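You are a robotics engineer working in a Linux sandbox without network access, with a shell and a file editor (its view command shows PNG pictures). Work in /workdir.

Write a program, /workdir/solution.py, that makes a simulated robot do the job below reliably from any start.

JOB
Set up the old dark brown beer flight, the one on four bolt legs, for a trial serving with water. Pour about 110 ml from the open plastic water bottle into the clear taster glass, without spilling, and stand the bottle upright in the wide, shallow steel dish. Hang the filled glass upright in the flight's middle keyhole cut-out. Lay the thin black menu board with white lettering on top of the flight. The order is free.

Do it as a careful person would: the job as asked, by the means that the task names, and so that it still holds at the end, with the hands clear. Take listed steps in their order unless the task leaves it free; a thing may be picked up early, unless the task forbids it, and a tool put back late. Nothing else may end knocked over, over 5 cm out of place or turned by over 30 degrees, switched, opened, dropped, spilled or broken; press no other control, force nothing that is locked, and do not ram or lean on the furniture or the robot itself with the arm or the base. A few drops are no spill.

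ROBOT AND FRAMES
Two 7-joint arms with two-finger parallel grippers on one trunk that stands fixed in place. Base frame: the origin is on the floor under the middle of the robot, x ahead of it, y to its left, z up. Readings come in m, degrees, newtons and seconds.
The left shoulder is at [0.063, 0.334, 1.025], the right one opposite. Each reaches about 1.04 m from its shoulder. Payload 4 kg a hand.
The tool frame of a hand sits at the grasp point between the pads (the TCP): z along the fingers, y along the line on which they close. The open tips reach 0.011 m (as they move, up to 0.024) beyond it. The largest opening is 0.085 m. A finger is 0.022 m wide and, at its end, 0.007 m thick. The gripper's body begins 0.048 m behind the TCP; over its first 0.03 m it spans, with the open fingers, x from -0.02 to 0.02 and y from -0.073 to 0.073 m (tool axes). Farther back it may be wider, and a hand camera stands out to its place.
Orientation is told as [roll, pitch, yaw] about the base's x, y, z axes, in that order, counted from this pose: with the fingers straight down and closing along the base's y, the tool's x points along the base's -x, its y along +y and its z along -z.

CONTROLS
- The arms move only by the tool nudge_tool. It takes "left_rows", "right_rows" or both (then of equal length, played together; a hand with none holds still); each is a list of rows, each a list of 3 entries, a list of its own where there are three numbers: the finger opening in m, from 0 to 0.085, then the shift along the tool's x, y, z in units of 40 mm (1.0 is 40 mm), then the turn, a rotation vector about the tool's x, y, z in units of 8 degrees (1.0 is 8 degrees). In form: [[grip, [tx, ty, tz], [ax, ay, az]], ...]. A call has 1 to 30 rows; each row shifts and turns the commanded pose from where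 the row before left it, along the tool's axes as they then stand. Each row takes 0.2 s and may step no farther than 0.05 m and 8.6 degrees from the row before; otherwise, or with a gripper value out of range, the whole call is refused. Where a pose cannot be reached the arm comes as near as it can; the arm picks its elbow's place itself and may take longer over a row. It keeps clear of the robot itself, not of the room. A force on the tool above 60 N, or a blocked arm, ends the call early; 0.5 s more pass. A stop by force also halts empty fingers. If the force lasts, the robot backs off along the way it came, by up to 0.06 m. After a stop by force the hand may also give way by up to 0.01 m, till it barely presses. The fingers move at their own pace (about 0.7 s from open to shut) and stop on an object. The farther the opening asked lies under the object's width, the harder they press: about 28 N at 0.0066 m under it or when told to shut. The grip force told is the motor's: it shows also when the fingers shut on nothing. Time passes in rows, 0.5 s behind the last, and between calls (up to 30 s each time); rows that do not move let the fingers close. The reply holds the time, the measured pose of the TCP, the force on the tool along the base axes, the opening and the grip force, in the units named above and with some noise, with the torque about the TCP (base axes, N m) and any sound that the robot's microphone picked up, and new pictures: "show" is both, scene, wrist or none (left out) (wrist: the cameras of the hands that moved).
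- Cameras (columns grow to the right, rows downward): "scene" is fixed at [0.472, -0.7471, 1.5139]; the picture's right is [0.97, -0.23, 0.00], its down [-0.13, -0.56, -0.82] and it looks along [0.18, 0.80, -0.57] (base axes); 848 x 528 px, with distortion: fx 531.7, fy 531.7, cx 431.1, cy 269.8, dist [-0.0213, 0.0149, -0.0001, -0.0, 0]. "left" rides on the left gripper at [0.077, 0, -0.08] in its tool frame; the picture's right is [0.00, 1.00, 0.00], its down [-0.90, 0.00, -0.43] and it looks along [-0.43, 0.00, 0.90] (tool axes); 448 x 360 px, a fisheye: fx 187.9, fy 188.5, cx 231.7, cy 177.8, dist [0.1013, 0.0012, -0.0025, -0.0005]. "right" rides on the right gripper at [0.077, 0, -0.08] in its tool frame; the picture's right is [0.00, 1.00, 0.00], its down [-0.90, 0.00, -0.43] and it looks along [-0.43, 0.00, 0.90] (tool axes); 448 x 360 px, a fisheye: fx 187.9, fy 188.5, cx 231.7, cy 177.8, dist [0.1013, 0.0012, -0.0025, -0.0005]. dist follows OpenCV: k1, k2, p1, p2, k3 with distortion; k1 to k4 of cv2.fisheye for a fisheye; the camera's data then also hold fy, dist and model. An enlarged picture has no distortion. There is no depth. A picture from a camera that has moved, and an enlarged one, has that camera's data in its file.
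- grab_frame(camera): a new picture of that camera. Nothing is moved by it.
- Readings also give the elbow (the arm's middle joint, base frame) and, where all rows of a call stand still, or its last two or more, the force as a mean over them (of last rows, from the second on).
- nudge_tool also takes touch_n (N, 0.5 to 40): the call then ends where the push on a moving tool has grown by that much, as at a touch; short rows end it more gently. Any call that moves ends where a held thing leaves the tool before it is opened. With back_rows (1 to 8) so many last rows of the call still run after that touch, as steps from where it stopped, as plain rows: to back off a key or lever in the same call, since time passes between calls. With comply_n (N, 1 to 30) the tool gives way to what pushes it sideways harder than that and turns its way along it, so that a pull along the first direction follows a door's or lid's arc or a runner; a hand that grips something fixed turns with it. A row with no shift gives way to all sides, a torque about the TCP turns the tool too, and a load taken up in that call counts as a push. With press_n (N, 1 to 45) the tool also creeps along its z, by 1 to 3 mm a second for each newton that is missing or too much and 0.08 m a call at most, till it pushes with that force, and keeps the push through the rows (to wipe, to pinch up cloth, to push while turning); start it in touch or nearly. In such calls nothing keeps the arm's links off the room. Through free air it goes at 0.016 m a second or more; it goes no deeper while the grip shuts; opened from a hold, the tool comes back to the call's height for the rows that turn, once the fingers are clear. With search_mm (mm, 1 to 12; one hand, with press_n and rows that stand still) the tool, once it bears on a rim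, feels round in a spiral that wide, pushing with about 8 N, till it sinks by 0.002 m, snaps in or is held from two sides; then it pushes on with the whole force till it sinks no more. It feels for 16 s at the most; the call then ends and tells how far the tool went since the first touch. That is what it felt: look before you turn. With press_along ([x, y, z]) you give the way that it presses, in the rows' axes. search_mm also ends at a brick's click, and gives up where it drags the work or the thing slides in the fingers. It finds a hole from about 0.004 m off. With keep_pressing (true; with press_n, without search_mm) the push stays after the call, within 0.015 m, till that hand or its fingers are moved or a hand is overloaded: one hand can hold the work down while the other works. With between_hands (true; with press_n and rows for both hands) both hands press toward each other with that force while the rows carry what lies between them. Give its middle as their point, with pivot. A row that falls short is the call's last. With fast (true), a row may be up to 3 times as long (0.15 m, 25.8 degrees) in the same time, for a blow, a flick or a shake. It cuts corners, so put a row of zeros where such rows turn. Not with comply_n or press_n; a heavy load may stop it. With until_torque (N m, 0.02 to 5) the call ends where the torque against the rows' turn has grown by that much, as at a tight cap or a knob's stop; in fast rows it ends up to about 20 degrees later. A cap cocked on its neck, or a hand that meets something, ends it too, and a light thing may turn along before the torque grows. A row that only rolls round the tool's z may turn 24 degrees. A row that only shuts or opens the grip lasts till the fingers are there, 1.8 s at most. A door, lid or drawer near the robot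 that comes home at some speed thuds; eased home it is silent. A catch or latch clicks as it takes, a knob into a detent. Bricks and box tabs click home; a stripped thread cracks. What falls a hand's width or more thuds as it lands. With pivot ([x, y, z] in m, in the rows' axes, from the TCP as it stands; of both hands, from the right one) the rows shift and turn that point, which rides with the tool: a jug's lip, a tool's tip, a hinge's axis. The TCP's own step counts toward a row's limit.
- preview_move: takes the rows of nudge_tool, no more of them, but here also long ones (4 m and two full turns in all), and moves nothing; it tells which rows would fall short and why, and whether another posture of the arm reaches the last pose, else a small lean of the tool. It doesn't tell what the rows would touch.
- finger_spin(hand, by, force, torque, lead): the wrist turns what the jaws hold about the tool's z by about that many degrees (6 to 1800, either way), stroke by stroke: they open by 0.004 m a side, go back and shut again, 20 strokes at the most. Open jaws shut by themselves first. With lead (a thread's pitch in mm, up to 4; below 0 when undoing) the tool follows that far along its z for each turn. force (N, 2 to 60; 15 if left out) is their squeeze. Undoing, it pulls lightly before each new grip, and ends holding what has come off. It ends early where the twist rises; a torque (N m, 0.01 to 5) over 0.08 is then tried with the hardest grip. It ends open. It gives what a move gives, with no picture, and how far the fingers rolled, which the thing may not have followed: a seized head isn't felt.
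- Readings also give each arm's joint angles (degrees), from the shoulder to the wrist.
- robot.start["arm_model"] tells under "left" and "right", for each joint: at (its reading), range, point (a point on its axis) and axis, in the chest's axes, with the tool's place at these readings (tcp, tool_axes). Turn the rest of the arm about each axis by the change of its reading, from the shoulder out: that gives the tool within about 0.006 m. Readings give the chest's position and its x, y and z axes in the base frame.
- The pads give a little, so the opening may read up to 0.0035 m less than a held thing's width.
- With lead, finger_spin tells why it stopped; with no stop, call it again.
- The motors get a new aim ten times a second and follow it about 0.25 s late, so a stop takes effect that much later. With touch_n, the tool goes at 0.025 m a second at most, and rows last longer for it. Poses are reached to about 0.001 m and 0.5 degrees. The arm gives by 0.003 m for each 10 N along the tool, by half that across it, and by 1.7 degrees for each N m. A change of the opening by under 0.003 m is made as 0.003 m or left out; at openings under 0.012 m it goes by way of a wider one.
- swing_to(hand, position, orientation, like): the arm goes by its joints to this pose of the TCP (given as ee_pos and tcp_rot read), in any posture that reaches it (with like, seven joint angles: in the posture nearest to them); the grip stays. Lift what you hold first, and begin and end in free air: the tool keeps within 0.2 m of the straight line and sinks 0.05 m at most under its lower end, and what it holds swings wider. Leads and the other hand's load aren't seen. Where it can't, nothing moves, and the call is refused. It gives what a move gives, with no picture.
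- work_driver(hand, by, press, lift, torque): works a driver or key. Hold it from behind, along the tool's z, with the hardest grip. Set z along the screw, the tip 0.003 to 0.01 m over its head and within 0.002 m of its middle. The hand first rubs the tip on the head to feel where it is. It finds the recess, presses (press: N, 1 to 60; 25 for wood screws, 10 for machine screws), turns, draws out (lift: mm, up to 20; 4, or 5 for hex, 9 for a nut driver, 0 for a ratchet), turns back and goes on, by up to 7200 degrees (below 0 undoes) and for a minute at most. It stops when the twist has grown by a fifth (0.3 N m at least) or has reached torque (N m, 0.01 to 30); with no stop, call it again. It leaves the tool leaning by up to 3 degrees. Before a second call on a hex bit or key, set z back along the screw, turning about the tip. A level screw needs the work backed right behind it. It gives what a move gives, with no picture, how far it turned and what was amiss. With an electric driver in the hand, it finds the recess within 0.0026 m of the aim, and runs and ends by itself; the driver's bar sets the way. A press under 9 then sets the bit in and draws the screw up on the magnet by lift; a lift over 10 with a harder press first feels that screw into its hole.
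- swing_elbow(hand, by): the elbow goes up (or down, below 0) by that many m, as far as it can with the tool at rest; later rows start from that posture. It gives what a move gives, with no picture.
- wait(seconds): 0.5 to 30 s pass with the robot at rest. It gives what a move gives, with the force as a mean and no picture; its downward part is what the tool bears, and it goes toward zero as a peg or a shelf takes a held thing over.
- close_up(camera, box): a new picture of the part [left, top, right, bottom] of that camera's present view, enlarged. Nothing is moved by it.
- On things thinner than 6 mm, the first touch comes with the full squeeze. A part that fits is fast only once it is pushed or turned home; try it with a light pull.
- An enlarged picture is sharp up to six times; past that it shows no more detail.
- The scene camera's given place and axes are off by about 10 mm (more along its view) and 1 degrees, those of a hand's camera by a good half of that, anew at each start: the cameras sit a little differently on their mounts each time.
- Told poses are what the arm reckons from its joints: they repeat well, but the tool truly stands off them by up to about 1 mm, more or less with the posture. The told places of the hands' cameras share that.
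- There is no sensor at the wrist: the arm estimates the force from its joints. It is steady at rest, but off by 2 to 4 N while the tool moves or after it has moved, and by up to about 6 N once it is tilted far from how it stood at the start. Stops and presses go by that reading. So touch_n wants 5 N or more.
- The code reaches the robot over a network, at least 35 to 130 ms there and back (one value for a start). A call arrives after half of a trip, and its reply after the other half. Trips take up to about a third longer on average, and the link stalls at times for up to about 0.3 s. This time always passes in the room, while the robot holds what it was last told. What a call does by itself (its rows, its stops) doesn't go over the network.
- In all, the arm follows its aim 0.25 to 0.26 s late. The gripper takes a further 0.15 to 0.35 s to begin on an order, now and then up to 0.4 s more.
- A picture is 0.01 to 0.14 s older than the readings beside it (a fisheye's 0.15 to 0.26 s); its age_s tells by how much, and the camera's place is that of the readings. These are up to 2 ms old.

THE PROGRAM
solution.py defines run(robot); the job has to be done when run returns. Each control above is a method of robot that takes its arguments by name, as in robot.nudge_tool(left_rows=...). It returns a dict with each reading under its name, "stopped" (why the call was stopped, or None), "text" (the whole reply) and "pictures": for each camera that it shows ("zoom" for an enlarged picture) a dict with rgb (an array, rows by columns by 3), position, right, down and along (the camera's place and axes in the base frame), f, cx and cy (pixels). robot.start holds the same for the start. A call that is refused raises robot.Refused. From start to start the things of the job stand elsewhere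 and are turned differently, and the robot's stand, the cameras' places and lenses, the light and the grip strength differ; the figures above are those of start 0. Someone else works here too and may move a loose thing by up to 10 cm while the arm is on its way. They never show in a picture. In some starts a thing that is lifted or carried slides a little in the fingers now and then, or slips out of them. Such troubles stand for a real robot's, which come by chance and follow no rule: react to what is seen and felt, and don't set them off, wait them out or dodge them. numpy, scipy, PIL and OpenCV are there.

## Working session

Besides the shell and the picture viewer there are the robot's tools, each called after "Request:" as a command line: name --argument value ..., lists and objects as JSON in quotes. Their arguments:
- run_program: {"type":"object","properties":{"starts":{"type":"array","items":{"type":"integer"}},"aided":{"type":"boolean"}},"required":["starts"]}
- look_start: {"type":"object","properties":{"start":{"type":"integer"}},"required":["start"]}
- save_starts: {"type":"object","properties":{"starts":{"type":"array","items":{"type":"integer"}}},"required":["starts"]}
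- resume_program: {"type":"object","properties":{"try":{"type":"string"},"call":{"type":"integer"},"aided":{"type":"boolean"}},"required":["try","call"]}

Start 0 reads:
t: 0.0
left_ee_pos: [0.3544, 0.1274, 1.1763]
left_tcp_rot: [0.1, 0.0, 0.1]
left_contact_force: [0.0, 0.0, 0.0]
left_moment: [0.0, 0.0, 0.0]
left_grip_width: 0.0851
left_grasp_force: 0.1
left_joint angles: [33.5, 6.3, -1.1, 75.8, 0.2, 97.9, 145.4]
left_elbow: [0.1019, 0.3089, 1.4432]
right_ee_pos: [0.3574, -0.1183, 1.1763]
right_tcp_rot: [0.1, -0.1, 0.1]
right_contact_force: [0.0, 0.0, 0.0]
right_moment: [0.0, 0.0, 0.0]
right_grip_width: 0.0851
right_grasp_force: 0.1
right_joint angles: [32.9, 7.3, -2.8, 74.7, 0.3, 97.9, 144.4]
right_elbow: [0.108, -0.305, 1.442]
chest position: [0.0, -0.0, 1.0248]
chest axes: [[1.0, 0.0, 0.0], [0.0, 1.0, 0.0], [0.0, 0.0, 1.0]]
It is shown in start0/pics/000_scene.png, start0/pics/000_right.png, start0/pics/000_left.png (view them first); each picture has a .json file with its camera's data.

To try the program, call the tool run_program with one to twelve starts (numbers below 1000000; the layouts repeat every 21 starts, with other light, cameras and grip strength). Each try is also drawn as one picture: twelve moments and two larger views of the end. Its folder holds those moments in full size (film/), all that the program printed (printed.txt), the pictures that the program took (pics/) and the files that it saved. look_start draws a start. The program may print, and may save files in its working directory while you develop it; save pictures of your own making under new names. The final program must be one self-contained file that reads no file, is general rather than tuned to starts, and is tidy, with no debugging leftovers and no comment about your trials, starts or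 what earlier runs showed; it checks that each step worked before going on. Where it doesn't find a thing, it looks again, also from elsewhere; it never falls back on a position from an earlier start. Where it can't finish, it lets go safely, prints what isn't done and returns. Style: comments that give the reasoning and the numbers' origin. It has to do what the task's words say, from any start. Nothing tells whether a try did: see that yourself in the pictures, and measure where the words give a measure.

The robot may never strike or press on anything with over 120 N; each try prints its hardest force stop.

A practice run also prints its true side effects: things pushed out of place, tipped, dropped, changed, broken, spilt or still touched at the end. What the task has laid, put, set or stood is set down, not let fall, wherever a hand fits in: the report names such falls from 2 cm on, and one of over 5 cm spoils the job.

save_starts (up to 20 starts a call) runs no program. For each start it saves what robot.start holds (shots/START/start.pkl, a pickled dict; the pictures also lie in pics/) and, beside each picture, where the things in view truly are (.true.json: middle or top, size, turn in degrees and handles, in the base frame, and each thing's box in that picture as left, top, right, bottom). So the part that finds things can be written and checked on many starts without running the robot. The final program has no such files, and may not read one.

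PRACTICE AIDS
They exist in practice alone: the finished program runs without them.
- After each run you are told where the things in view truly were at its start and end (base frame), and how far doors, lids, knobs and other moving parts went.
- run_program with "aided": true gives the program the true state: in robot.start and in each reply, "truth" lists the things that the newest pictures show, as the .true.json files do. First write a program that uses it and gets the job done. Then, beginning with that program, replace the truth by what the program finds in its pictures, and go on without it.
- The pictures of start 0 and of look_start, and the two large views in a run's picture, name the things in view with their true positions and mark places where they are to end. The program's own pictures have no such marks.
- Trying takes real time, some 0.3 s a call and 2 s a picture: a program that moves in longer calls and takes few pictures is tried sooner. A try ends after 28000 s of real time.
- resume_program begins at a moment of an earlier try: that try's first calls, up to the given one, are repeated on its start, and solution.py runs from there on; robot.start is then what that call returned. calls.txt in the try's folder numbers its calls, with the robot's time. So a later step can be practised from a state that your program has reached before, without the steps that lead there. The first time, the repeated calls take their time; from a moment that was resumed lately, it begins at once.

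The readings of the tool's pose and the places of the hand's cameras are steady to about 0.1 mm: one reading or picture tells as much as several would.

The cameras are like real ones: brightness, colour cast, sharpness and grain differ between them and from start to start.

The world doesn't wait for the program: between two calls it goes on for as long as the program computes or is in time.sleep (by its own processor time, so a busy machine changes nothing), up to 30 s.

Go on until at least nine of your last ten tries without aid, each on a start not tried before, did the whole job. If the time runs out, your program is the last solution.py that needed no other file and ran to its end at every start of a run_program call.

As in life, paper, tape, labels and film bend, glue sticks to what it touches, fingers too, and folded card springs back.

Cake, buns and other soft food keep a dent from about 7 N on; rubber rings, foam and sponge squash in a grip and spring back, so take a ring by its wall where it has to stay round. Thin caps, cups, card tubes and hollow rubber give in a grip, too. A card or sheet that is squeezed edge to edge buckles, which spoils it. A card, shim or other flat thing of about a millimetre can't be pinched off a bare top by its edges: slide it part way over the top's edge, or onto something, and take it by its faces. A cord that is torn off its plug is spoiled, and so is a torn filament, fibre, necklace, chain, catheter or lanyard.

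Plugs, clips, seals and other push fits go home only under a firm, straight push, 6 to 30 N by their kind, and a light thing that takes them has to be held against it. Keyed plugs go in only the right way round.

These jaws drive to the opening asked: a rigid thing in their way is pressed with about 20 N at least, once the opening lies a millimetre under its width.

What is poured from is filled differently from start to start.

```bash
cd /workdir; ls -laR . | head -50; cat start0/pics/*.json; nproc; python3 -c "import cv2, scipy, numpy; print(cv2.__version__, scipy.__version__, numpy.__version__)"
```

```text
.:
total 16
drwxr-xr-x  4 agent agent 4096 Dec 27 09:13 .
drwxr-xr-x 22 root  root  4096 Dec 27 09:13 ..
drwxr-xr-x  2 agent agent 4096 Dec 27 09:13 pics
drwxr-xr-x  3 agent agent 4096 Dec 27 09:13 start0

./pics:
total 8
drwxr-xr-x 2 agent agent 4096 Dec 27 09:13 .
drwxr-xr-x 4 agent agent 4096 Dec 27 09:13 ..

./start0:
total 12
drwxr-xr-x 3 agent agent 4096 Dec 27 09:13 .
drwxr-xr-x 4 agent agent 4096 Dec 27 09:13 ..
drwxr-xr-x 2 agent agent 4096 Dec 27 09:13 pics

./start0/pics:
total 1040
drwxr-xr-x 2 agent agent   4096 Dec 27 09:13 .
drwxr-xr-x 3 agent agent   4096 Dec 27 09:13 ..
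-rw-r--r-- 1 agent agent    266 Jan  1  1970 000_left.json
-rw-r--r-- 1 agent agent 221586 Jan  1  1970 000_left.png
-rw-r--r-- 1 agent agent    271 Jan  1  1970 000_right.json
-rw-r--r-- 1 agent agent 223815 Jan  1  1970 000_right.png
-rw-r--r-- 1 agent agent    275 Jan  1  1970 000_scene.json
-rw-r--r-- 1 agent agent 591171 Jan  1  1970 000_scene.png
{"position": [0.2777, 0.1268, 1.2559], "right": [-0.002, 1.0, 0.0012], "down": [0.9028, 0.0012, 0.43], "along": [0.43, 0.0019, -0.9029], "f": 187.9, "cx": 231.7, "cy": 177.8, "fy": 188.5, "dist": [0.1013, 0.0012, -0.0025, -0.0005], "model": "fisheye", "age_s": 0.24}{"position": [0.2809, -0.1175, 1.2565], "right": [-0.0015, 1.0, 0.0012], "down": [0.9023, 0.0008, 0.431], "along": [0.431, 0.0017, -0.9023], "f": 187.9, "cx": 231.7, "cy": 177.8, "fy": 188.5, "dist": [0.1013, 0.0012, -0.0025, -0.0005], "model": "fisheye", "age_s": 0.192}{"position": [0.472, -0.7471, 1.5139], "right": [0.9742, -0.2256, 0.0], "down": [-0.1295, -0.5591, -0.8189], "along": [0.1848, 0.7978, -0.5739], "f": 531.7, "cx": 431.1, "cy": 269.8, "fy": 531.7, "dist": [-0.0213, 0.0149, -0.0001, -0.0, 0], "model": "radial", "age_s": 0.023}2
4.12.0 1.16.1 2.3.5
```

View /workdir/start0/pics/000_scene.png

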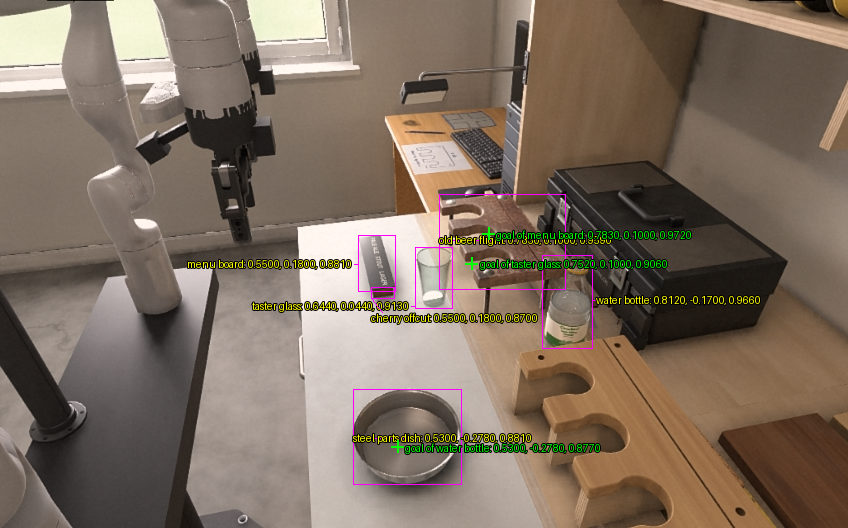

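View /workdir/start0/pics/000_right.png

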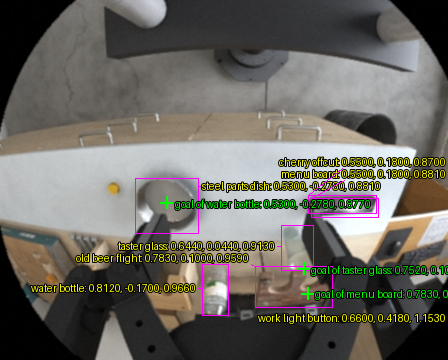

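View /workdir/start0/pics/000_left.png

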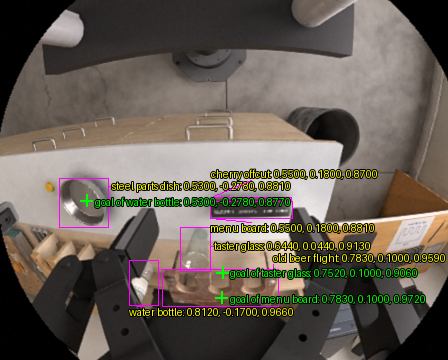

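Request:
save_starts --starts '[0,1,2,3,4,5,6,7,8,9,10,11,12,13,14,15,16,17,18,19]'

```text
shots/0: start.pkl, pics/000_scene.true.json, pics/000_right.true.json, pics/000_left.true.json
shots/1: start.pkl, pics/000_scene.true.json, pics/000_right.true.json, pics/000_left.true.json
shots/2: start.pkl, pics/000_scene.true.json, pics/000_right.true.json, pics/000_left.true.json
shots/3: start.pkl, pics/000_scene.true.json, pics/000_right.true.json, pics/000_left.true.json
shots/4: start.pkl, pics/000_scene.true.json, pics/000_right.true.json, pics/000_left.true.json
shots/5: start.pkl, pics/000_scene.true.json, pics/000_right.true.json, pics/000_left.true.json
shots/6: start.pkl, pics/000_scene.true.json, pics/000_right.true.json, pics/000_left.true.json
shots/7: start.pkl, pics/000_scene.true.json, pics/000_right.true.json, pics/000_left.true.json
shots/8: start.pkl, pics/000_scene.true.json, pics/000_right.true.json, pics/000_left.true.json
shots/9: start.pkl, pics/000_scene.true.json, pics/000_right.true.json, pics/000_left.true.json
shots/10: start.pkl, pics/000_scene.true.json, pics/000_right.true.json, pics/000_left.true.json
shots/11: start.pkl, pics/000_scene.true.json, pics/000_right.true.json, pics/000_left.true.json
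shots/12: start.pkl, pics/000_scene.true.json, pics/000_right.true.json, pics/000_left.true.json
shots/13: start.pkl, pics/000_scene.true.json, pics/000_right.true.json, pics/000_left.true.json
shots/14: start.pkl, pics/000_scene.true.json, pics/000_right.true.json, pics/000_left.true.json
shots/15: start.pkl, pics/000_scene.true.json, pics/000_right.true.json, pics/000_left.true.json
shots/16: start.pkl, pics/000_scene.true.json, pics/000_right.true.json, pics/000_left.true.json
shots/17: start.pkl, pics/000_scene.true.json, pics/000_right.true.json, pics/000_left.true.json
shots/18: start.pkl, pics/000_scene.true.json, pics/000_right.true.json, pics/000_left.true.json
shots/19: start.pkl, pics/000_scene.true.json, pics/000_right.true.json, pics/000_left.true.json
```

```bash
cd /workdir; ls -R shots | head -40; cat shots/0/pics/*scene*.true.json; free -g; which gcc g++; pip list 2>/dev/null
```

```text
shots:
0
1
10
11
12
13
14
15
16
17
18
19
2
3
4
5
6
7
8
9

shots/0:
pics
start.pkl

shots/0/pics:
000_left.json
000_left.png
000_left.true.json
000_right.json
000_right.png
000_right.true.json
000_scene.json
000_scene.png
000_scene.true.json

shots/1:
pics
start.pkl
{"time_s": 0.0, "things": [{"name": "water bottle", "centre": [0.812, -0.17, 0.966], "size": [0.064, 0.064, 0.213], "yaw": -21.0, "tilt": 0, "foot_top_z": [0.86, 1.073], "box": [542, 255, 592, 348]}, {"name": "taster glass", "centre": [0.644, 0.044, 0.913], "size": [0.067, 0.065, 0.105], "yaw": 162.0, "tilt": 0, "foot_top_z": [0.86, 0.965], "box": [415, 247, 452, 308]}, {"name": "steel parts dish", "centre": [0.53, -0.278, 0.881], "size": [0.15, 0.146, 0.042], "yaw": -9.0, "tilt": 0, "foot_top_z": [0.86, 0.902], "box": [353, 389, 461, 484]}, {"name": "old beer flight second keyhole", "top": [0.752, 0.1, 0.906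], "size": [0.054, 0.054], "yaw": -90.0}, {"name": "menu board", "centre": [0.55, 0.18, 0.881], "size": [0.2, 0.05, 0.002], "yaw": -90.0, "tilt": 0, "foot_top_z": [0.88, 0.882], "box": [358, 235, 395, 291]}, {"name": "old beer flight", "centre": [0.783, 0.1, 0.959], "size": [0.302, 0.162, 0.02], "yaw": -90.0, "tilt": 0, "foot_top_z": [0.949, 0.969], "box": [439, 194, 565, 289]}, {"name": "cherry offcut", "centre": [0.55, 0.18, 0.87], "size": [0.2, 0.04, 0.02], "yaw": -90.0, "tilt": 0, "foot_top_z": [0.86, 0.88], "box": [371, 287, 394, 298]}, {"name": "work light button", "centre": [0.66, 0.418, 1.153], "handles": [[0.658, 0.418, 1.153]], "moves": "slides", "axis": [1.0, 0.08, 0.0], "now": -0.0, "shut_open": [0.0, 0.002]}]}               total        used        free      shared  buff/cache   available
Mem:               3           0           3           0           0           3
Swap:              0           0           0which: no gcc in (/usr/local/sbin:/usr/local/bin:/usr/sbin:/usr/bin:/sbin:/bin)
which: no g++ in (/usr/local/sbin:/usr/local/bin:/usr/sbin:/usr/bin:/sbin:/bin)
```

Request:
save_starts --starts '[20,21,22,23,24,25,26,27,28,29,30,31,32,33,34,35,36,37,38,39]'

```text
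shots/20: start.pkl, pics/000_scene.true.json, pics/000_right.true.json, pics/000_left.true.json
shots/21: start.pkl, pics/000_scene.true.json, pics/000_right.true.json, pics/000_left.true.json
shots/22: start.pkl, pics/000_scene.true.json, pics/000_right.true.json, pics/000_left.true.json
shots/23: start.pkl, pics/000_scene.true.json, pics/000_right.true.json, pics/000_left.true.json
shots/24: start.pkl, pics/000_scene.true.json, pics/000_right.true.json, pics/000_left.true.json
shots/25: start.pkl, pics/000_scene.true.json, pics/000_right.true.json, pics/000_left.true.json
shots/26: start.pkl, pics/000_scene.true.json, pics/000_right.true.json, pics/000_left.true.json
shots/27: start.pkl, pics/000_scene.true.json, pics/000_right.true.json, pics/000_left.true.json
shots/28: start.pkl, pics/000_scene.true.json, pics/000_right.true.json, pics/000_left.true.json
shots/29: start.pkl, pics/000_scene.true.json, pics/000_right.true.json, pics/000_left.true.json
shots/30: start.pkl, pics/000_scene.true.json, pics/000_right.true.json, pics/000_left.true.json
shots/31: start.pkl, pics/000_scene.true.json, pics/000_right.true.json, pics/000_left.true.json
shots/32: start.pkl, pics/000_scene.true.json, pics/000_right.true.json, pics/000_left.true.json
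shots/33: start.pkl, pics/000_scene.true.json, pics/000_right.true.json, pics/000_left.true.json
shots/34: start.pkl, pics/000_scene.true.json, pics/000_right.true.json, pics/000_left.true.json
shots/35: start.pkl, pics/000_scene.true.json, pics/000_right.true.json, pics/000_left.true.json
shots/36: start.pkl, pics/000_scene.true.json, pics/000_right.true.json, pics/000_left.true.json
shots/37: start.pkl, pics/000_scene.true.json, pics/000_right.true.json, pics/000_left.true.json
shots/38: start.pkl, pics/000_scene.true.json, pics/000_right.true.json, pics/000_left.true.json
shots/39: start.pkl, pics/000_scene.true.json, pics/000_right.true.json, pics/000_left.true.json
```

```bash
cd /workdir; cat > show_truth.py <<'E'
import json,glob,pickle,sys
import numpy as np
for s in range(40):
    T={}
    for c in ['scene','left','right']:
        for t in json.load(open(f'shots/{s}/pics/000_{c}.true.json'))['things']:
            T.setdefault(t['name'],t)
    st=pickle.load(open(f'shots/{s}/start.pkl','rb'))
    o=f'{s:2d} '
    for n,k in [('water bottle','bot'),('taster glass','gl'),('steel parts dish','dish'),('menu board','menu'),('cherry offcut','off'),('old beer flight','fl'),('old beer flight second keyhole','key')]:
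        t=T.get(n)
        if t is None: o+=f'{k} NONE '; continue
        c=t.get('centre',t.get('top'))
        o+=f"{k} {c[0]:.3f},{c[1]:.3f},{c[2]:.3f}"+(f" y{t['yaw']:.0f}" if k in('menu','fl','off') else '')+" | "
    print(o, [n for n in T if n not in ('water bottle','taster glass','steel parts dish','menu board','cherry offcut','old beer flight','old beer flight second keyhole','work light button')])
print(st.keys())
for k,v in st.items():
    if k!='pictures': print(k,v)
print({k:v for k,v in st['pictures']['scene'].items() if k!='rgb'})
E
python3 show_truth.py; python3 -m pip list 2>/dev/null; python3 --version
```

```text
 0 bot 0.812,-0.170,0.966 | gl 0.644,0.044,0.913 | dish 0.530,-0.278,0.881 | menu 0.550,0.180,0.881 y-90 | off 0.550,0.180,0.870 y-90 | fl 0.783,0.100,0.959 y-90 | key 0.752,0.100,0.906 |  []
 1 bot 0.832,-0.077,0.966 | gl 0.492,0.097,0.913 | dish 0.552,-0.250,0.881 | menu 0.600,0.230,0.881 y-90 | off 0.600,0.230,0.870 y-90 | fl 0.833,0.150,0.959 y-90 | key 0.802,0.150,0.906 |  ['lid']
 2 bot 0.813,-0.141,0.966 | gl 0.485,0.066,0.913 | dish 0.518,-0.195,0.881 | menu 0.600,0.180,0.881 y-90 | off 0.600,0.180,0.870 y-90 | fl 0.833,0.100,0.959 y-90 | key 0.802,0.100,0.906 |  []
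 3 bot 0.693,-0.116,0.966 | gl 0.562,-0.024,0.913 | dish 0.466,-0.237,0.881 | menu 0.550,0.180,0.881 y-90 | off 0.550,0.180,0.870 y-90 | fl 0.783,0.100,0.959 y-90 | key 0.752,0.100,0.906 |  []
 4 bot 0.721,-0.126,0.966 | gl 0.419,-0.111,0.913 | dish 0.458,-0.283,0.881 | menu 0.500,0.180,0.881 y-90 | off 0.500,0.180,0.870 y-90 | fl 0.733,0.100,0.959 y-90 | key 0.702,0.100,0.906 |  ['grimy carriage bolt', 'small-headed carriage bolt', 'lid']
 5 bot 0.810,-0.154,0.966 | gl 0.505,-0.049,0.913 | dish 0.479,-0.265,0.881 | menu 0.550,0.180,0.881 y-90 | off 0.550,0.180,0.870 y-90 | fl 0.783,0.100,0.959 y-90 | key 0.752,0.100,0.906 |  ['lid']
 6 bot 0.753,-0.111,0.966 | gl 0.649,0.038,0.913 | dish 0.494,-0.060,0.881 | menu 0.550,0.230,0.881 y-90 | off 0.550,0.230,0.870 y-90 | fl 0.783,0.150,0.959 y-90 | key 0.752,0.150,0.906 |  ['lid']
 7 bot 0.868,-0.137,0.966 | gl 0.648,-0.118,0.913 | dish 0.619,-0.290,0.881 | menu 0.600,0.180,0.881 y-90 | off 0.600,0.180,0.870 y-90 | fl 0.833,0.100,0.959 y-90 | key 0.802,0.100,0.906 |  []
 8 bot 0.802,-0.058,0.966 | gl 0.523,0.046,0.913 | dish 0.611,-0.124,0.881 | menu 0.600,0.230,0.881 y-90 | off 0.600,0.230,0.870 y-90 | fl 0.833,0.150,0.959 y-90 | key 0.802,0.150,0.906 |  ['lid']
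 9 bot 0.717,-0.075,0.966 | gl 0.430,0.139,0.913 | dish 0.493,-0.188,0.881 | menu 0.550,0.230,0.881 y-90 | off 0.550,0.230,0.870 y-90 | fl 0.783,0.150,0.959 y-90 | key 0.752,0.150,0.906 |  ['lid', 'grimy carriage bolt']
10 bot 0.740,-0.054,0.966 | gl 0.636,0.016,0.913 | dish 0.538,-0.247,0.881 | menu 0.600,0.230,0.881 y-90 | off 0.600,0.230,0.870 y-90 | fl 0.833,0.150,0.959 y-90 | key 0.802,0.150,0.906 |  ['lid']
11 bot 0.721,-0.059,0.966 | gl 0.530,0.064,0.913 | dish 0.506,-0.134,0.881 | menu 0.550,0.230,0.881 y-90 | off 0.550,0.230,0.870 y-90 | fl 0.783,0.150,0.959 y-90 | key 0.752,0.150,0.906 |  ['lid', 'grimy carriage bolt']
12 bot 0.764,-0.081,0.966 | gl 0.633,0.115,0.913 | dish 0.526,-0.187,0.881 | menu 0.550,0.230,0.881 y-90 | off 0.550,0.230,0.870 y-90 | fl 0.783,0.150,0.959 y-90 | key 0.752,0.150,0.906 |  ['lid']
13 bot 0.769,-0.117,0.966 | gl 0.490,0.013,0.913 | dish 0.534,-0.153,0.881 | menu 0.550,0.230,0.881 y-90 | off 0.550,0.230,0.870 y-90 | fl 0.783,0.150,0.959 y-90 | key 0.752,0.150,0.906 |  ['lid', 'grimy carriage bolt']
14 bot 0.764,-0.024,0.966 | gl 0.504,0.041,0.913 | dish 0.537,-0.151,0.881 | menu 0.550,0.280,0.881 y-90 | off 0.550,0.280,0.870 y-90 | fl 0.783,0.200,0.959 y-90 | key 0.752,0.200,0.906 |  ['lid']
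15 bot 0.682,-0.069,0.966 | gl 0.634,0.091,0.913 | dish 0.453,-0.035,0.881 | menu 0.550,0.280,0.881 y-90 | off 0.550,0.280,0.870 y-90 | fl 0.783,0.200,0.959 y-90 | key 0.752,0.200,0.906 |  ['lid']
16 bot 0.816,-0.037,0.966 | gl 0.457,0.171,0.913 | dish 0.499,-0.016,0.881 | menu 0.550,0.280,0.881 y-90 | off NONE fl 0.783,0.200,0.959 y-90 | key 0.752,0.200,0.906 |  ['lid']
17 bot 0.716,-0.130,0.966 | gl 0.416,-0.051,0.913 | dish 0.448,-0.220,0.881 | menu 0.500,0.180,0.881 y-90 | off 0.500,0.180,0.870 y-90 | fl 0.733,0.100,0.959 y-90 | key 0.702,0.100,0.906 |  ['grimy carriage bolt', 'small-headed carriage bolt', 'lid']
18 bot 0.684,-0.118,0.966 | gl 0.454,0.128,0.913 | dish 0.521,-0.243,0.881 | menu 0.550,0.230,0.881 y-90 | off 0.550,0.230,0.870 y-90 | fl 0.783,0.150,0.959 y-90 | key 0.752,0.150,0.906 |  ['lid']
19 bot 0.780,-0.166,0.966 | gl 0.456,0.037,0.913 | dish 0.551,-0.253,0.881 | menu 0.550,0.180,0.881 y-90 | off 0.550,0.180,0.870 y-90 | fl 0.783,0.100,0.959 y-90 | key 0.752,0.100,0.906 |  []
20 bot 0.772,-0.143,0.966 | gl 0.632,-0.044,0.913 | dish 0.467,-0.157,0.881 | menu 0.550,0.180,0.881 y-90 | off 0.550,0.180,0.870 y-90 | fl 0.783,0.100,0.959 y-90 | key 0.752,0.100,0.906 |  []
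21 bot 0.812,-0.170,0.966 | gl 0.644,0.044,0.913 | dish 0.530,-0.278,0.881 | menu 0.550,0.180,0.881 y-90 | off 0.550,0.180,0.870 y-90 | fl 0.783,0.100,0.959 y-90 | key 0.752,0.100,0.906 |  ['lid']
22 bot 0.832,-0.077,0.966 | gl 0.492,0.097,0.913 | dish 0.552,-0.250,0.881 | menu 0.600,0.230,0.881 y-90 | off 0.600,0.230,0.870 y-90 | fl 0.833,0.150,0.959 y-90 | key 0.802,0.150,0.906 |  []
23 bot 0.813,-0.141,0.966 | gl 0.485,0.066,0.913 | dish 0.518,-0.195,0.881 | menu 0.600,0.180,0.881 y-90 | off 0.600,0.180,0.870 y-90 | fl 0.833,0.100,0.959 y-90 | key 0.802,0.100,0.906 |  ['lid']
24 bot 0.693,-0.116,0.966 | gl 0.562,-0.024,0.913 | dish 0.466,-0.237,0.881 | menu 0.550,0.180,0.881 y-90 | off 0.550,0.180,0.870 y-90 | fl 0.783,0.100,0.959 y-90 | key 0.752,0.100,0.906 |  ['lid']
25 bot 0.721,-0.126,0.966 | gl 0.419,-0.111,0.913 | dish 0.458,-0.283,0.881 | menu 0.500,0.180,0.881 y-90 | off 0.500,0.180,0.870 y-90 | fl 0.733,0.100,0.959 y-90 | key 0.702,0.100,0.906 |  ['small-headed carriage bolt', 'grimy carriage bolt', 'lid']
26 bot 0.810,-0.154,0.966 | gl 0.505,-0.049,0.913 | dish 0.479,-0.265,0.881 | menu 0.550,0.180,0.881 y-90 | off 0.550,0.180,0.870 y-90 | fl 0.783,0.100,0.959 y-90 | key 0.752,0.100,0.906 |  []
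27 bot 0.753,-0.111,0.966 | gl 0.649,0.038,0.913 | dish 0.494,-0.060,0.881 | menu 0.550,0.230,0.881 y-90 | off 0.550,0.230,0.870 y-90 | fl 0.783,0.150,0.959 y-90 | key 0.752,0.150,0.906 |  ['lid', 'grimy carriage bolt']
28 bot 0.868,-0.137,0.966 | gl 0.648,-0.118,0.913 | dish 0.619,-0.290,0.881 | menu 0.600,0.180,0.881 y-90 | off 0.600,0.180,0.870 y-90 | fl 0.833,0.100,0.959 y-90 | key 0.802,0.100,0.906 |  ['lid']
29 bot 0.802,-0.058,0.966 | gl 0.523,0.046,0.913 | dish 0.611,-0.124,0.881 | menu 0.600,0.230,0.881 y-90 | off 0.600,0.230,0.870 y-90 | fl 0.833,0.150,0.959 y-90 | key 0.802,0.150,0.906 |  ['lid']
30 bot 0.717,-0.075,0.966 | gl 0.430,0.139,0.913 | dish 0.493,-0.188,0.881 | menu 0.550,0.230,0.881 y-90 | off 0.550,0.230,0.870 y-90 | fl 0.783,0.150,0.959 y-90 | key 0.752,0.150,0.906 |  ['lid']
31 bot 0.740,-0.054,0.966 | gl 0.636,0.016,0.913 | dish 0.538,-0.247,0.881 | menu 0.600,0.230,0.881 y-90 | off 0.600,0.230,0.870 y-90 | fl 0.833,0.150,0.959 y-90 | key 0.802,0.150,0.906 |  ['lid']
32 bot 0.721,-0.059,0.966 | gl 0.530,0.064,0.913 | dish 0.506,-0.134,0.881 | menu 0.550,0.230,0.881 y-90 | off 0.550,0.230,0.870 y-90 | fl 0.783,0.150,0.959 y-90 | key 0.752,0.150,0.906 |  ['lid']
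33 bot 0.764,-0.081,0.966 | gl 0.633,0.115,0.913 | dish 0.526,-0.187,0.881 | menu 0.550,0.230,0.881 y-90 | off 0.550,0.230,0.870 y-90 | fl 0.783,0.150,0.959 y-90 | key 0.752,0.150,0.906 |  ['lid']
34 bot 0.769,-0.117,0.966 | gl 0.490,0.013,0.913 | dish 0.534,-0.153,0.881 | menu 0.550,0.230,0.881 y-90 | off 0.550,0.230,0.870 y-90 | fl 0.783,0.150,0.959 y-90 | key 0.752,0.150,0.906 |  ['lid']
35 bot 0.764,-0.024,0.966 | gl 0.504,0.041,0.913 | dish 0.537,-0.151,0.881 | menu 0.550,0.280,0.881 y-90 | off 0.550,0.280,0.870 y-90 | fl 0.783,0.200,0.959 y-90 | key 0.752,0.200,0.906 |  ['lid']
36 bot 0.682,-0.069,0.966 | gl 0.634,0.091,0.913 | dish 0.453,-0.035,0.881 | menu 0.550,0.280,0.881 y-90 | off 0.550,0.280,0.870 y-90 | fl 0.783,0.200,0.959 y-90 | key 0.752,0.200,0.906 |  ['lid']
37 bot 0.816,-0.037,0.966 | gl 0.457,0.171,0.913 | dish 0.499,-0.016,0.881 | menu 0.550,0.280,0.881 y-90 | off 0.550,0.280,0.870 y-90 | fl 0.783,0.200,0.959 y-90 | key 0.752,0.200,0.906 |  ['lid']
38 bot 0.716,-0.130,0.966 | gl 0.416,-0.051,0.913 | dish 0.448,-0.220,0.881 | menu 0.500,0.180,0.881 y-90 | off 0.500,0.180,0.870 y-90 | fl 0.733,0.100,0.959 y-90 | key 0.702,0.100,0.906 |  ['grimy carriage bolt']
39 bot 0.684,-0.118,0.966 | gl 0.454,0.128,0.913 | dish 0.521,-0.243,0.881 | menu 0.550,0.230,0.881 y-90 | off 0.550,0.230,0.870 y-90 | fl 0.783,0.150,0.959 y-90 | key 0.752,0.150,0.906 |  ['lid', 'grimy carriage bolt']
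dict_keys(['stopped', 'text', 't', 'left_ee_pos', 'left_tcp_rot', 'left_contact_force', 'left_moment', 'left_grip_width', 'left_grasp_force', 'left_joint angles', 'left_elbow', 'right_ee_pos', 'right_tcp_rot', 'right_contact_force', 'right_moment', 'right_grip_width', 'right_grasp_force', 'right_joint angles', 'right_elbow', 'chest position', 'chest axes', 'pictures', 'arm_model'])
stopped None
text t: 0.0
left_ee_pos: [0.3892, 0.2452, 1.1763]
left_tcp_rot: [0.0, 0.0, 0.0]
left_contact_force: [0.0, 0.0, 0.0]
left_moment: [0.0, 0.0, 0.0]
left_grip_width: 0.0853
left_grasp_force: 0.1
left_joint angles: [-45.9, 20.5, -88.2, 77.2, 20.9, 101.3, 142.1]
left_elbow: [0.1501, 0.4392, 1.4209]
right_ee_pos: [0.3526, -0.1314, 1.176]
right_tcp_rot: [0.0, 0.0, -0.1]
right_contact_force: [0.0, 0.0, 0.0]
right_moment: [0.0, 0.0, 0.0]
right_grip_width: 0.0853
right_grasp_force: 0.1
right_joint angles: [29.0, 5.9, -5.7, 76.5, 0.6, 97.7, 145.4]
right_elbow: [0.1, -0.3139, 1.443]
chest position: [-0.0001, 0.0, 1.0248]
chest axes: [[1.0, 0.0, 0.0], [0.0, 1.0, 0.0], [0.0, 0.0, 1.0]]
t 0.0
left_ee_pos [0.3892, 0.2452, 1.1763]
left_tcp_rot [0.0, 0.0, 0.0]
left_contact_force [0.0, 0.0, 0.0]
left_moment [0.0, 0.0, 0.0]
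left_grip_width 0.0853
left_grasp_force 0.1
left_joint angles [-45.9, 20.5, -88.2, 77.2, 20.9, 101.3, 142.1]
left_elbow [0.1501, 0.4392, 1.4209]
right_ee_pos [0.3526, -0.1314, 1.176]
right_tcp_rot [0.0, 0.0, -0.1]
right_contact_force [0.0, 0.0, 0.0]
right_moment [0.0, 0.0, 0.0]
right_grip_width 0.0853
right_grasp_force 0.1
right_joint angles [29.0, 5.9, -5.7, 76.5, 0.6, 97.7, 145.4]
right_elbow [0.1, -0.3139, 1.443]
chest position [-0.0001, 0.0, 1.0248]
chest axes [[1.0, 0.0, 0.0], [0.0, 1.0, 0.0], [0.0, 0.0, 1.0]]
arm_model {'left': {'at': [-45.89, 20.47, -88.21, 77.16, 20.89, 101.35, 142.09], 'range': [[-175.0, 175.0], [-126.0, 126.0], [-175.0, 175.0], [2.0, 145.0], [-175.0, 175.0], [-117.0, 117.0], [-175.0, 175.0]], 'point': [[0.06, 0.33, -0.1284], [0.0561, 0.3337, 0.0], [0.1028, 0.391, 0.1971], [0.1499, 0.4394, 0.3964], [0.3072, 0.3095, 0.4398], [0.389, 0.2456, 0.4608], [0.389, 0.2454, 0.2933]], 'axis': [[0.0, 0.0, -1.0], [-0.718, 0.696, 0.0], [0.2434, 0.251, 0.9369], [0.6294, 0.6941, -0.3495], [0.7736, -0.602, 0.1976], [0.6141, 0.7892, 0.0001], [0.0007, -0.0004, -1.0]], 'slides': [False, False, False, False, False, False, False], 'tcp': [0.3891, 0.2453, 0.1513], 'tool_axes': [[-1.0, -0.0004, -0.0007], [-0.0004, 1.0, -0.0004], [0.0007, -0.0004, -1.0]]}, 'right': {'at': [28.96, 5.89, -5.71, 76.46, 0.59, 97.66, 145.36], 'range': [[-175.0, 175.0], [-126.0, 126.0], [-175.0, 175.0], [2.0, 145.0], [-175.0, 175.0], [-117.0, 117.0], [-175.0, 175.0]], 'point': [[0.06, -0.33, -0.1284], [0.0626, -0.3347, 0.0], [0.0846, -0.3298, 0.2093], [0.0998, -0.3141, 0.4186], [0.2663, -0.1917, 0.4465], [0.3527, -0.132, 0.4607], [0.3526, -0.1318, 0.2932]], 'axis': [[0.0, 0.0, 1.0], [-0.4843, 0.8749, 0.0], [-0.0898, -0.0497, -0.9947], [-0.5685, 0.8226, 0.0102], [-0.8161, -0.5623, -0.1336], [-0.5674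, 0.8234, 0.0001], [-0.0002, -0.0002, 1.0]], 'slides': [False, False, False, False, False, False, False], 'tcp': [0.3526, -0.1318, 0.1512], 'tool_axes': [[-1.0, 0.0012, -0.0002], [0.0012, 1.0, 0.0002], [0.0002, 0.0002, -1.0]]}}
{'position': array([ 1.0304, -0.0402,  1.7675]), 'right': array([0.0899, 0.9959, 0.    ]), 'down': array([ 0.8106, -0.0732, -0.581 ]), 'along': array([-0.5787,  0.0522, -0.8139]), 'f': 475.4, 'cx': 431.1, 'cy': 269.8, 'fy': 475.4, 'dist': array([-0.0213,  0.0149, -0.0001, -0.    ,  0.    ]), 'model': 'radial', 'age_s': 0.031}
Python 3.13.15
```

```bash
cd /workdir; cat > mont.py <<'E'
import pickle,sys,cv2,numpy as np
def load(s): return pickle.load(open(f'shots/{s}/start.pkl','rb'))
for s in range(40):
    p=load(s)['pictures']['scene']; st=load(s)
    print(s,p['position'],p['along'],p['f'],p['rgb'].shape, st['left_ee_pos'],st['right_ee_pos'],st['left_tcp_rot'], st['pictures']['left']['f'],st['pictures']['left']['cx'])
for k in range(0,24,6):
    ims=[]
    for s in range(k,k+6):
        im=load(s)['pictures']['scene']['rgb'][:,:,::-1].copy()
        cv2.putText(im,str(s),(10,30),0,1,(0,0,255),2)
        ims.append(im)
    m=np.vstack([np.hstack(ims[i:i+2]) for i in (0,2,4)])
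    cv2.imwrite(f'pics/m{k}.png',m)
E
python3 mont.py
```

```text
0 [ 0.472  -0.7471  1.5139] [ 0.1848  0.7978 -0.5739] 531.7 (528, 848, 3) [0.3544, 0.1274, 1.1763] [0.3574, -0.1183, 1.1763] [0.1, 0.0, 0.1] 187.9 231.7
1 [1.085  0.3892 1.6275] [-0.5756 -0.442  -0.688 ] 548.4 (528, 848, 3) [0.3301, 0.1811, 1.2036] [0.3533, -0.1313, 1.1752] [-0.1, 0.0, 0.0] 187.9 231.7
2 [1.1287 0.0164 1.7006] [-0.6465 -0.021  -0.7626] 470.3 (528, 848, 3) [0.3245, 0.1912, 1.2027] [0.3457, -0.1481, 1.1755] [0.0, 0.0, 0.1] 187.9 231.7
3 [ 1.1671 -0.1125  1.6679] [-0.6916  0.1076 -0.7142] 552.9 (528, 848, 3) [0.3568, 0.1193, 1.1761] [0.3317, -0.1755, 1.2086] [0.0, 0.0, 0.0] 187.9 231.7
4 [0.9419 0.1459 1.7703] [-0.5377 -0.2329 -0.8103] 509.3 (528, 848, 3) [0.3423, 0.1565, 1.1763] [0.3474, -0.1444, 1.1761] [0.0, -0.1, 0.0] 187.9 231.7
5 [0.5641 0.4873 1.7302] [ 0.0116 -0.5432 -0.8395] 592.6 (528, 848, 3) [0.3555, 0.1229, 1.1759] [0.3424, -0.156, 1.176] [0.0, 0.0, 0.0] 187.9 231.7
6 [0.3108 1.0159 1.6736] [ 0.2407 -0.7992 -0.5508] 697.9 (528, 848, 3) [0.3373, 0.1666, 1.2031] [0.3588, -0.1123, 1.1756] [0.0, 0.0, 0.0] 187.9 231.7
7 [ 0.8932 -0.5295  1.7272] [-0.304   0.5003 -0.8107] 535.0 (528, 848, 3) [0.3523, 0.1325, 1.1757] [0.3355, -0.1707, 1.1759] [0.0, 0.0, 0.1] 187.9 231.7
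8 [1.1808 0.2795 1.5898] [-0.71   -0.2986 -0.6377] 551.6 (528, 848, 3) [0.4032, 0.2213, 1.176] [0.3463, -0.1469, 1.1761] [0.0, 0.0, 0.0] 187.9 231.7
9 [ 0.5394 -0.7312  1.7676] [-0.0318  0.6553 -0.7547] 519.6 (528, 848, 3) [0.3789, 0.2606, 1.1761] [0.3438, -0.5346, 1.1758] [0.0, 0.0, 0.0] 187.9 231.7
10 [0.8656 0.9915 1.6997] [-0.2191 -0.7903 -0.5722] 697.9 (528, 848, 3) [0.3453, 0.1509, 1.2115] [0.3537, -0.1295, 1.176] [0.0, 0.0, 0.1] 187.9 231.7
11 [ 0.4705 -0.8797  1.6184] [ 0.0737  0.8429 -0.533 ] 697.9 (528, 848, 3) [0.382, 0.2563, 1.176] [0.3388, -0.5416, 1.2014] [-0.1, 0.0, 0.1] 187.9 231.7
12 [ 1.1992 -0.1102  1.6452] [-0.7089  0.1585 -0.6873] 597.1 (528, 848, 3) [0.3449, 0.1505, 1.1761] [0.3558, -0.1211, 1.1756] [0.0, 0.0, 0.0] 187.9 231.7
13 [0.9981 0.4393 1.6236] [-0.5228 -0.5005 -0.6901] 540.0 (528, 848, 3) [0.3903, 0.2432, 1.1759] [0.3497, -0.1387, 1.1761] [0.0, 0.0, 0.0] 187.9 231.7
14 [1.0136 0.2091 1.7656] [-0.5528 -0.1785 -0.814 ] 513.4 (528, 848, 3) [0.3342, 0.1727, 1.2202] [0.3694, -0.0699, 1.1759] [0.1, 0.1, -0.1] 187.9 231.7
15 [ 0.956  -0.2612  1.7147] [-0.4689  0.3849 -0.795 ] 653.6 (528, 848, 3) [0.3362, 0.1695, 1.1761] [0.3562, -0.1216, 1.2103] [0.0, 0.0, 0.0] 187.9 231.7
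16 [ 0.4665 -0.8519  1.7232] [ 0.0651  0.8177 -0.572 ] 697.9 (528, 848, 3) [0.2972, 0.2303, 1.2551] [0.3641, -0.0955, 1.1756] [0.0, 0.0, 0.0] 187.9 231.7
17 [0.6551 0.4582 1.7255] [-0.1252 -0.5416 -0.8313] 583.8 (528, 848, 3) [0.3599, 0.1084, 1.1759] [0.3489, -0.1402, 1.176] [0.0, 0.0, -0.2] 187.9 231.7
18 [ 1.0841 -0.2003  1.8373] [-0.5951  0.074  -0.8002] 533.2 (528, 848, 3) [0.3447, 0.1495, 1.1751] [0.3377, -0.5427, 1.2059] [0.0, 0.1, -0.2] 187.9 231.7
19 [ 1.1543 -0.212   1.609 ] [-0.7049  0.2678 -0.6568] 519.6 (528, 848, 3) [0.3378, 0.1656, 1.1763] [0.3538, -0.1277, 1.1762] [0.0, 0.0, -0.1] 187.9 231.7
20 [0.6016 0.5211 1.714 ] [-0.0562 -0.5783 -0.8139] 601.8 (528, 848, 3) [0.3384, 0.1654, 1.1763] [0.3349, -0.1716, 1.2028] [-0.1, 0.0, 0.1] 187.9 231.7
21 [ 0.3544 -0.9341  1.5782] [ 0.2582  0.819  -0.5125] 697.9 (528, 848, 3) [0.3363, 0.1679, 1.176] [0.3164, -0.5682, 1.217] [0.0, 0.0, 0.0] 187.9 231.7
22 [1.1006 0.095  1.7359] [-0.6036 -0.1109 -0.7895] 484.1 (528, 848, 3) [0.3478, 0.1433, 1.1758] [0.3615, -0.1026, 1.1757] [0.0, 0.0, 0.0] 187.9 231.7
23 [1.2182 0.319  1.5992] [-0.7012 -0.3943 -0.594 ] 614.1 (528, 848, 3) [0.3381, 0.1651, 1.1759] [0.3243, -0.5594, 1.208] [0.0, 0.0, 0.0] 187.9 231.7
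24 [ 0.8191 -0.444   1.7622] [-0.287   0.4627 -0.8388] 617.6 (528, 848, 3) [0.3526, 0.1303, 1.1756] [0.3355, -0.1715, 1.1769] [0.1, 0.1, -0.1] 187.9 231.7
25 [0.8049 0.4179 1.7094] [-0.3082 -0.5291 -0.7906] 537.3 (528, 848, 3) [0.3625, 0.0998, 1.1757] [0.3507, -0.1352, 1.1758] [0.0, 0.0, 0.0] 187.9 231.7
26 [0.5864 0.6819 1.4925] [-0.0368 -0.8181 -0.5739] 527.0 (528, 848, 3) [0.3461, 0.1474, 1.2084] [0.352, -0.1329, 1.2196] [-0.1, -0.1, -0.2] 187.9 231.7
27 [0.4177 0.646  1.6167] [ 0.2358 -0.6637 -0.7099] 558.3 (528, 848, 3) [0.3839, 0.2534, 1.1761] [0.3523, -0.1321, 1.176] [0.0, 0.0, 0.0] 187.9 231.7
28 [1.1085 0.2026 1.7414] [-0.5633 -0.2956 -0.7716] 604.7 (528, 848, 3) [0.3631, 0.0984, 1.1759] [0.4011, -0.2253, 1.1767] [0.0, 0.0, 0.0] 187.9 231.7
29 [ 0.2635 -0.5218  1.5385] [ 0.3562  0.7083 -0.6095] 643.2 (528, 848, 3) [0.329, 0.183, 1.1981] [0.3502, -0.1395, 1.1765] [0.1, 0.0, 0.0] 187.9 231.7
30 [ 0.4881 -0.662   2.0562] [ 0.005   0.5373 -0.8434] 697.9 (528, 848, 3) [0.3341, 0.1722, 1.1761] [0.3547, -0.1241, 1.1765] [0.0, 0.0, -0.1] 187.9 231.7
31 [0.7133 0.6008 1.6688] [-0.1603 -0.619  -0.7689] 597.8 (528, 848, 3) [0.3278, 0.1839, 1.198] [0.351, -0.1361, 1.1758] [0.3, 0.1, -0.3] 187.9 231.7
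32 [ 0.2486 -0.5604  1.849 ] [ 0.2691  0.5781 -0.7703] 697.9 (528, 848, 3) [0.3187, 0.2004, 1.2487] [0.3385, -0.5417, 1.1762] [0.0, 0.0, 0.0] 187.9 231.7
33 [ 0.5524 -0.6453  1.5664] [ 0.0215  0.7683 -0.6397] 524.1 (528, 848, 3) [0.3217, 0.195, 1.2168] [0.3515, -0.1339, 1.1756] [0.0, 0.0, 0.0] 187.9 231.7
34 [0.843  0.4339 1.7264] [-0.3254 -0.4794 -0.8151] 529.8 (528, 848, 3) [0.3357, 0.17, 1.1756] [0.3603, -0.1073, 1.1757] [0.0, 0.0, 0.0] 187.9 231.7
35 [0.8912 0.5017 1.7071] [-0.3879 -0.4977 -0.7758] 527.9 (528, 848, 3) [0.3297, 0.1816, 1.2476] [0.3664, -0.0823, 1.1761] [0.0, 0.0, 0.0] 187.9 231.7
36 [1.0198 0.4662 1.7467] [-0.5313 -0.4267 -0.7319] 551.1 (528, 848, 3) [0.3029, 0.2233, 1.2195] [0.3514, -0.5235, 1.176] [0.2, 0.0, 0.1] 187.9 231.7
37 [ 0.8907 -0.5825  1.9514] [-0.2994  0.5827 -0.7555] 697.9 (528, 848, 3) [0.3464, 0.3021, 1.2316] [0.3624, -0.1013, 1.1758] [0.0, 0.0, 0.0] 187.9 231.7
38 [0.8973 0.3655 1.6772] [-0.4576 -0.4763 -0.7508] 521.6 (528, 848, 3) [0.3459, 0.148, 1.176] [0.3296, -0.1807, 1.2279] [0.0, 0.0, 0.0] 187.9 231.7
39 [ 1.0304 -0.0402  1.7675] [-0.5787  0.0522 -0.8139] 475.4 (528, 848, 3) [0.3892, 0.2452, 1.1763] [0.3526, -0.1314, 1.176] [0.0, 0.0, 0.0] 187.9 231.7
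```

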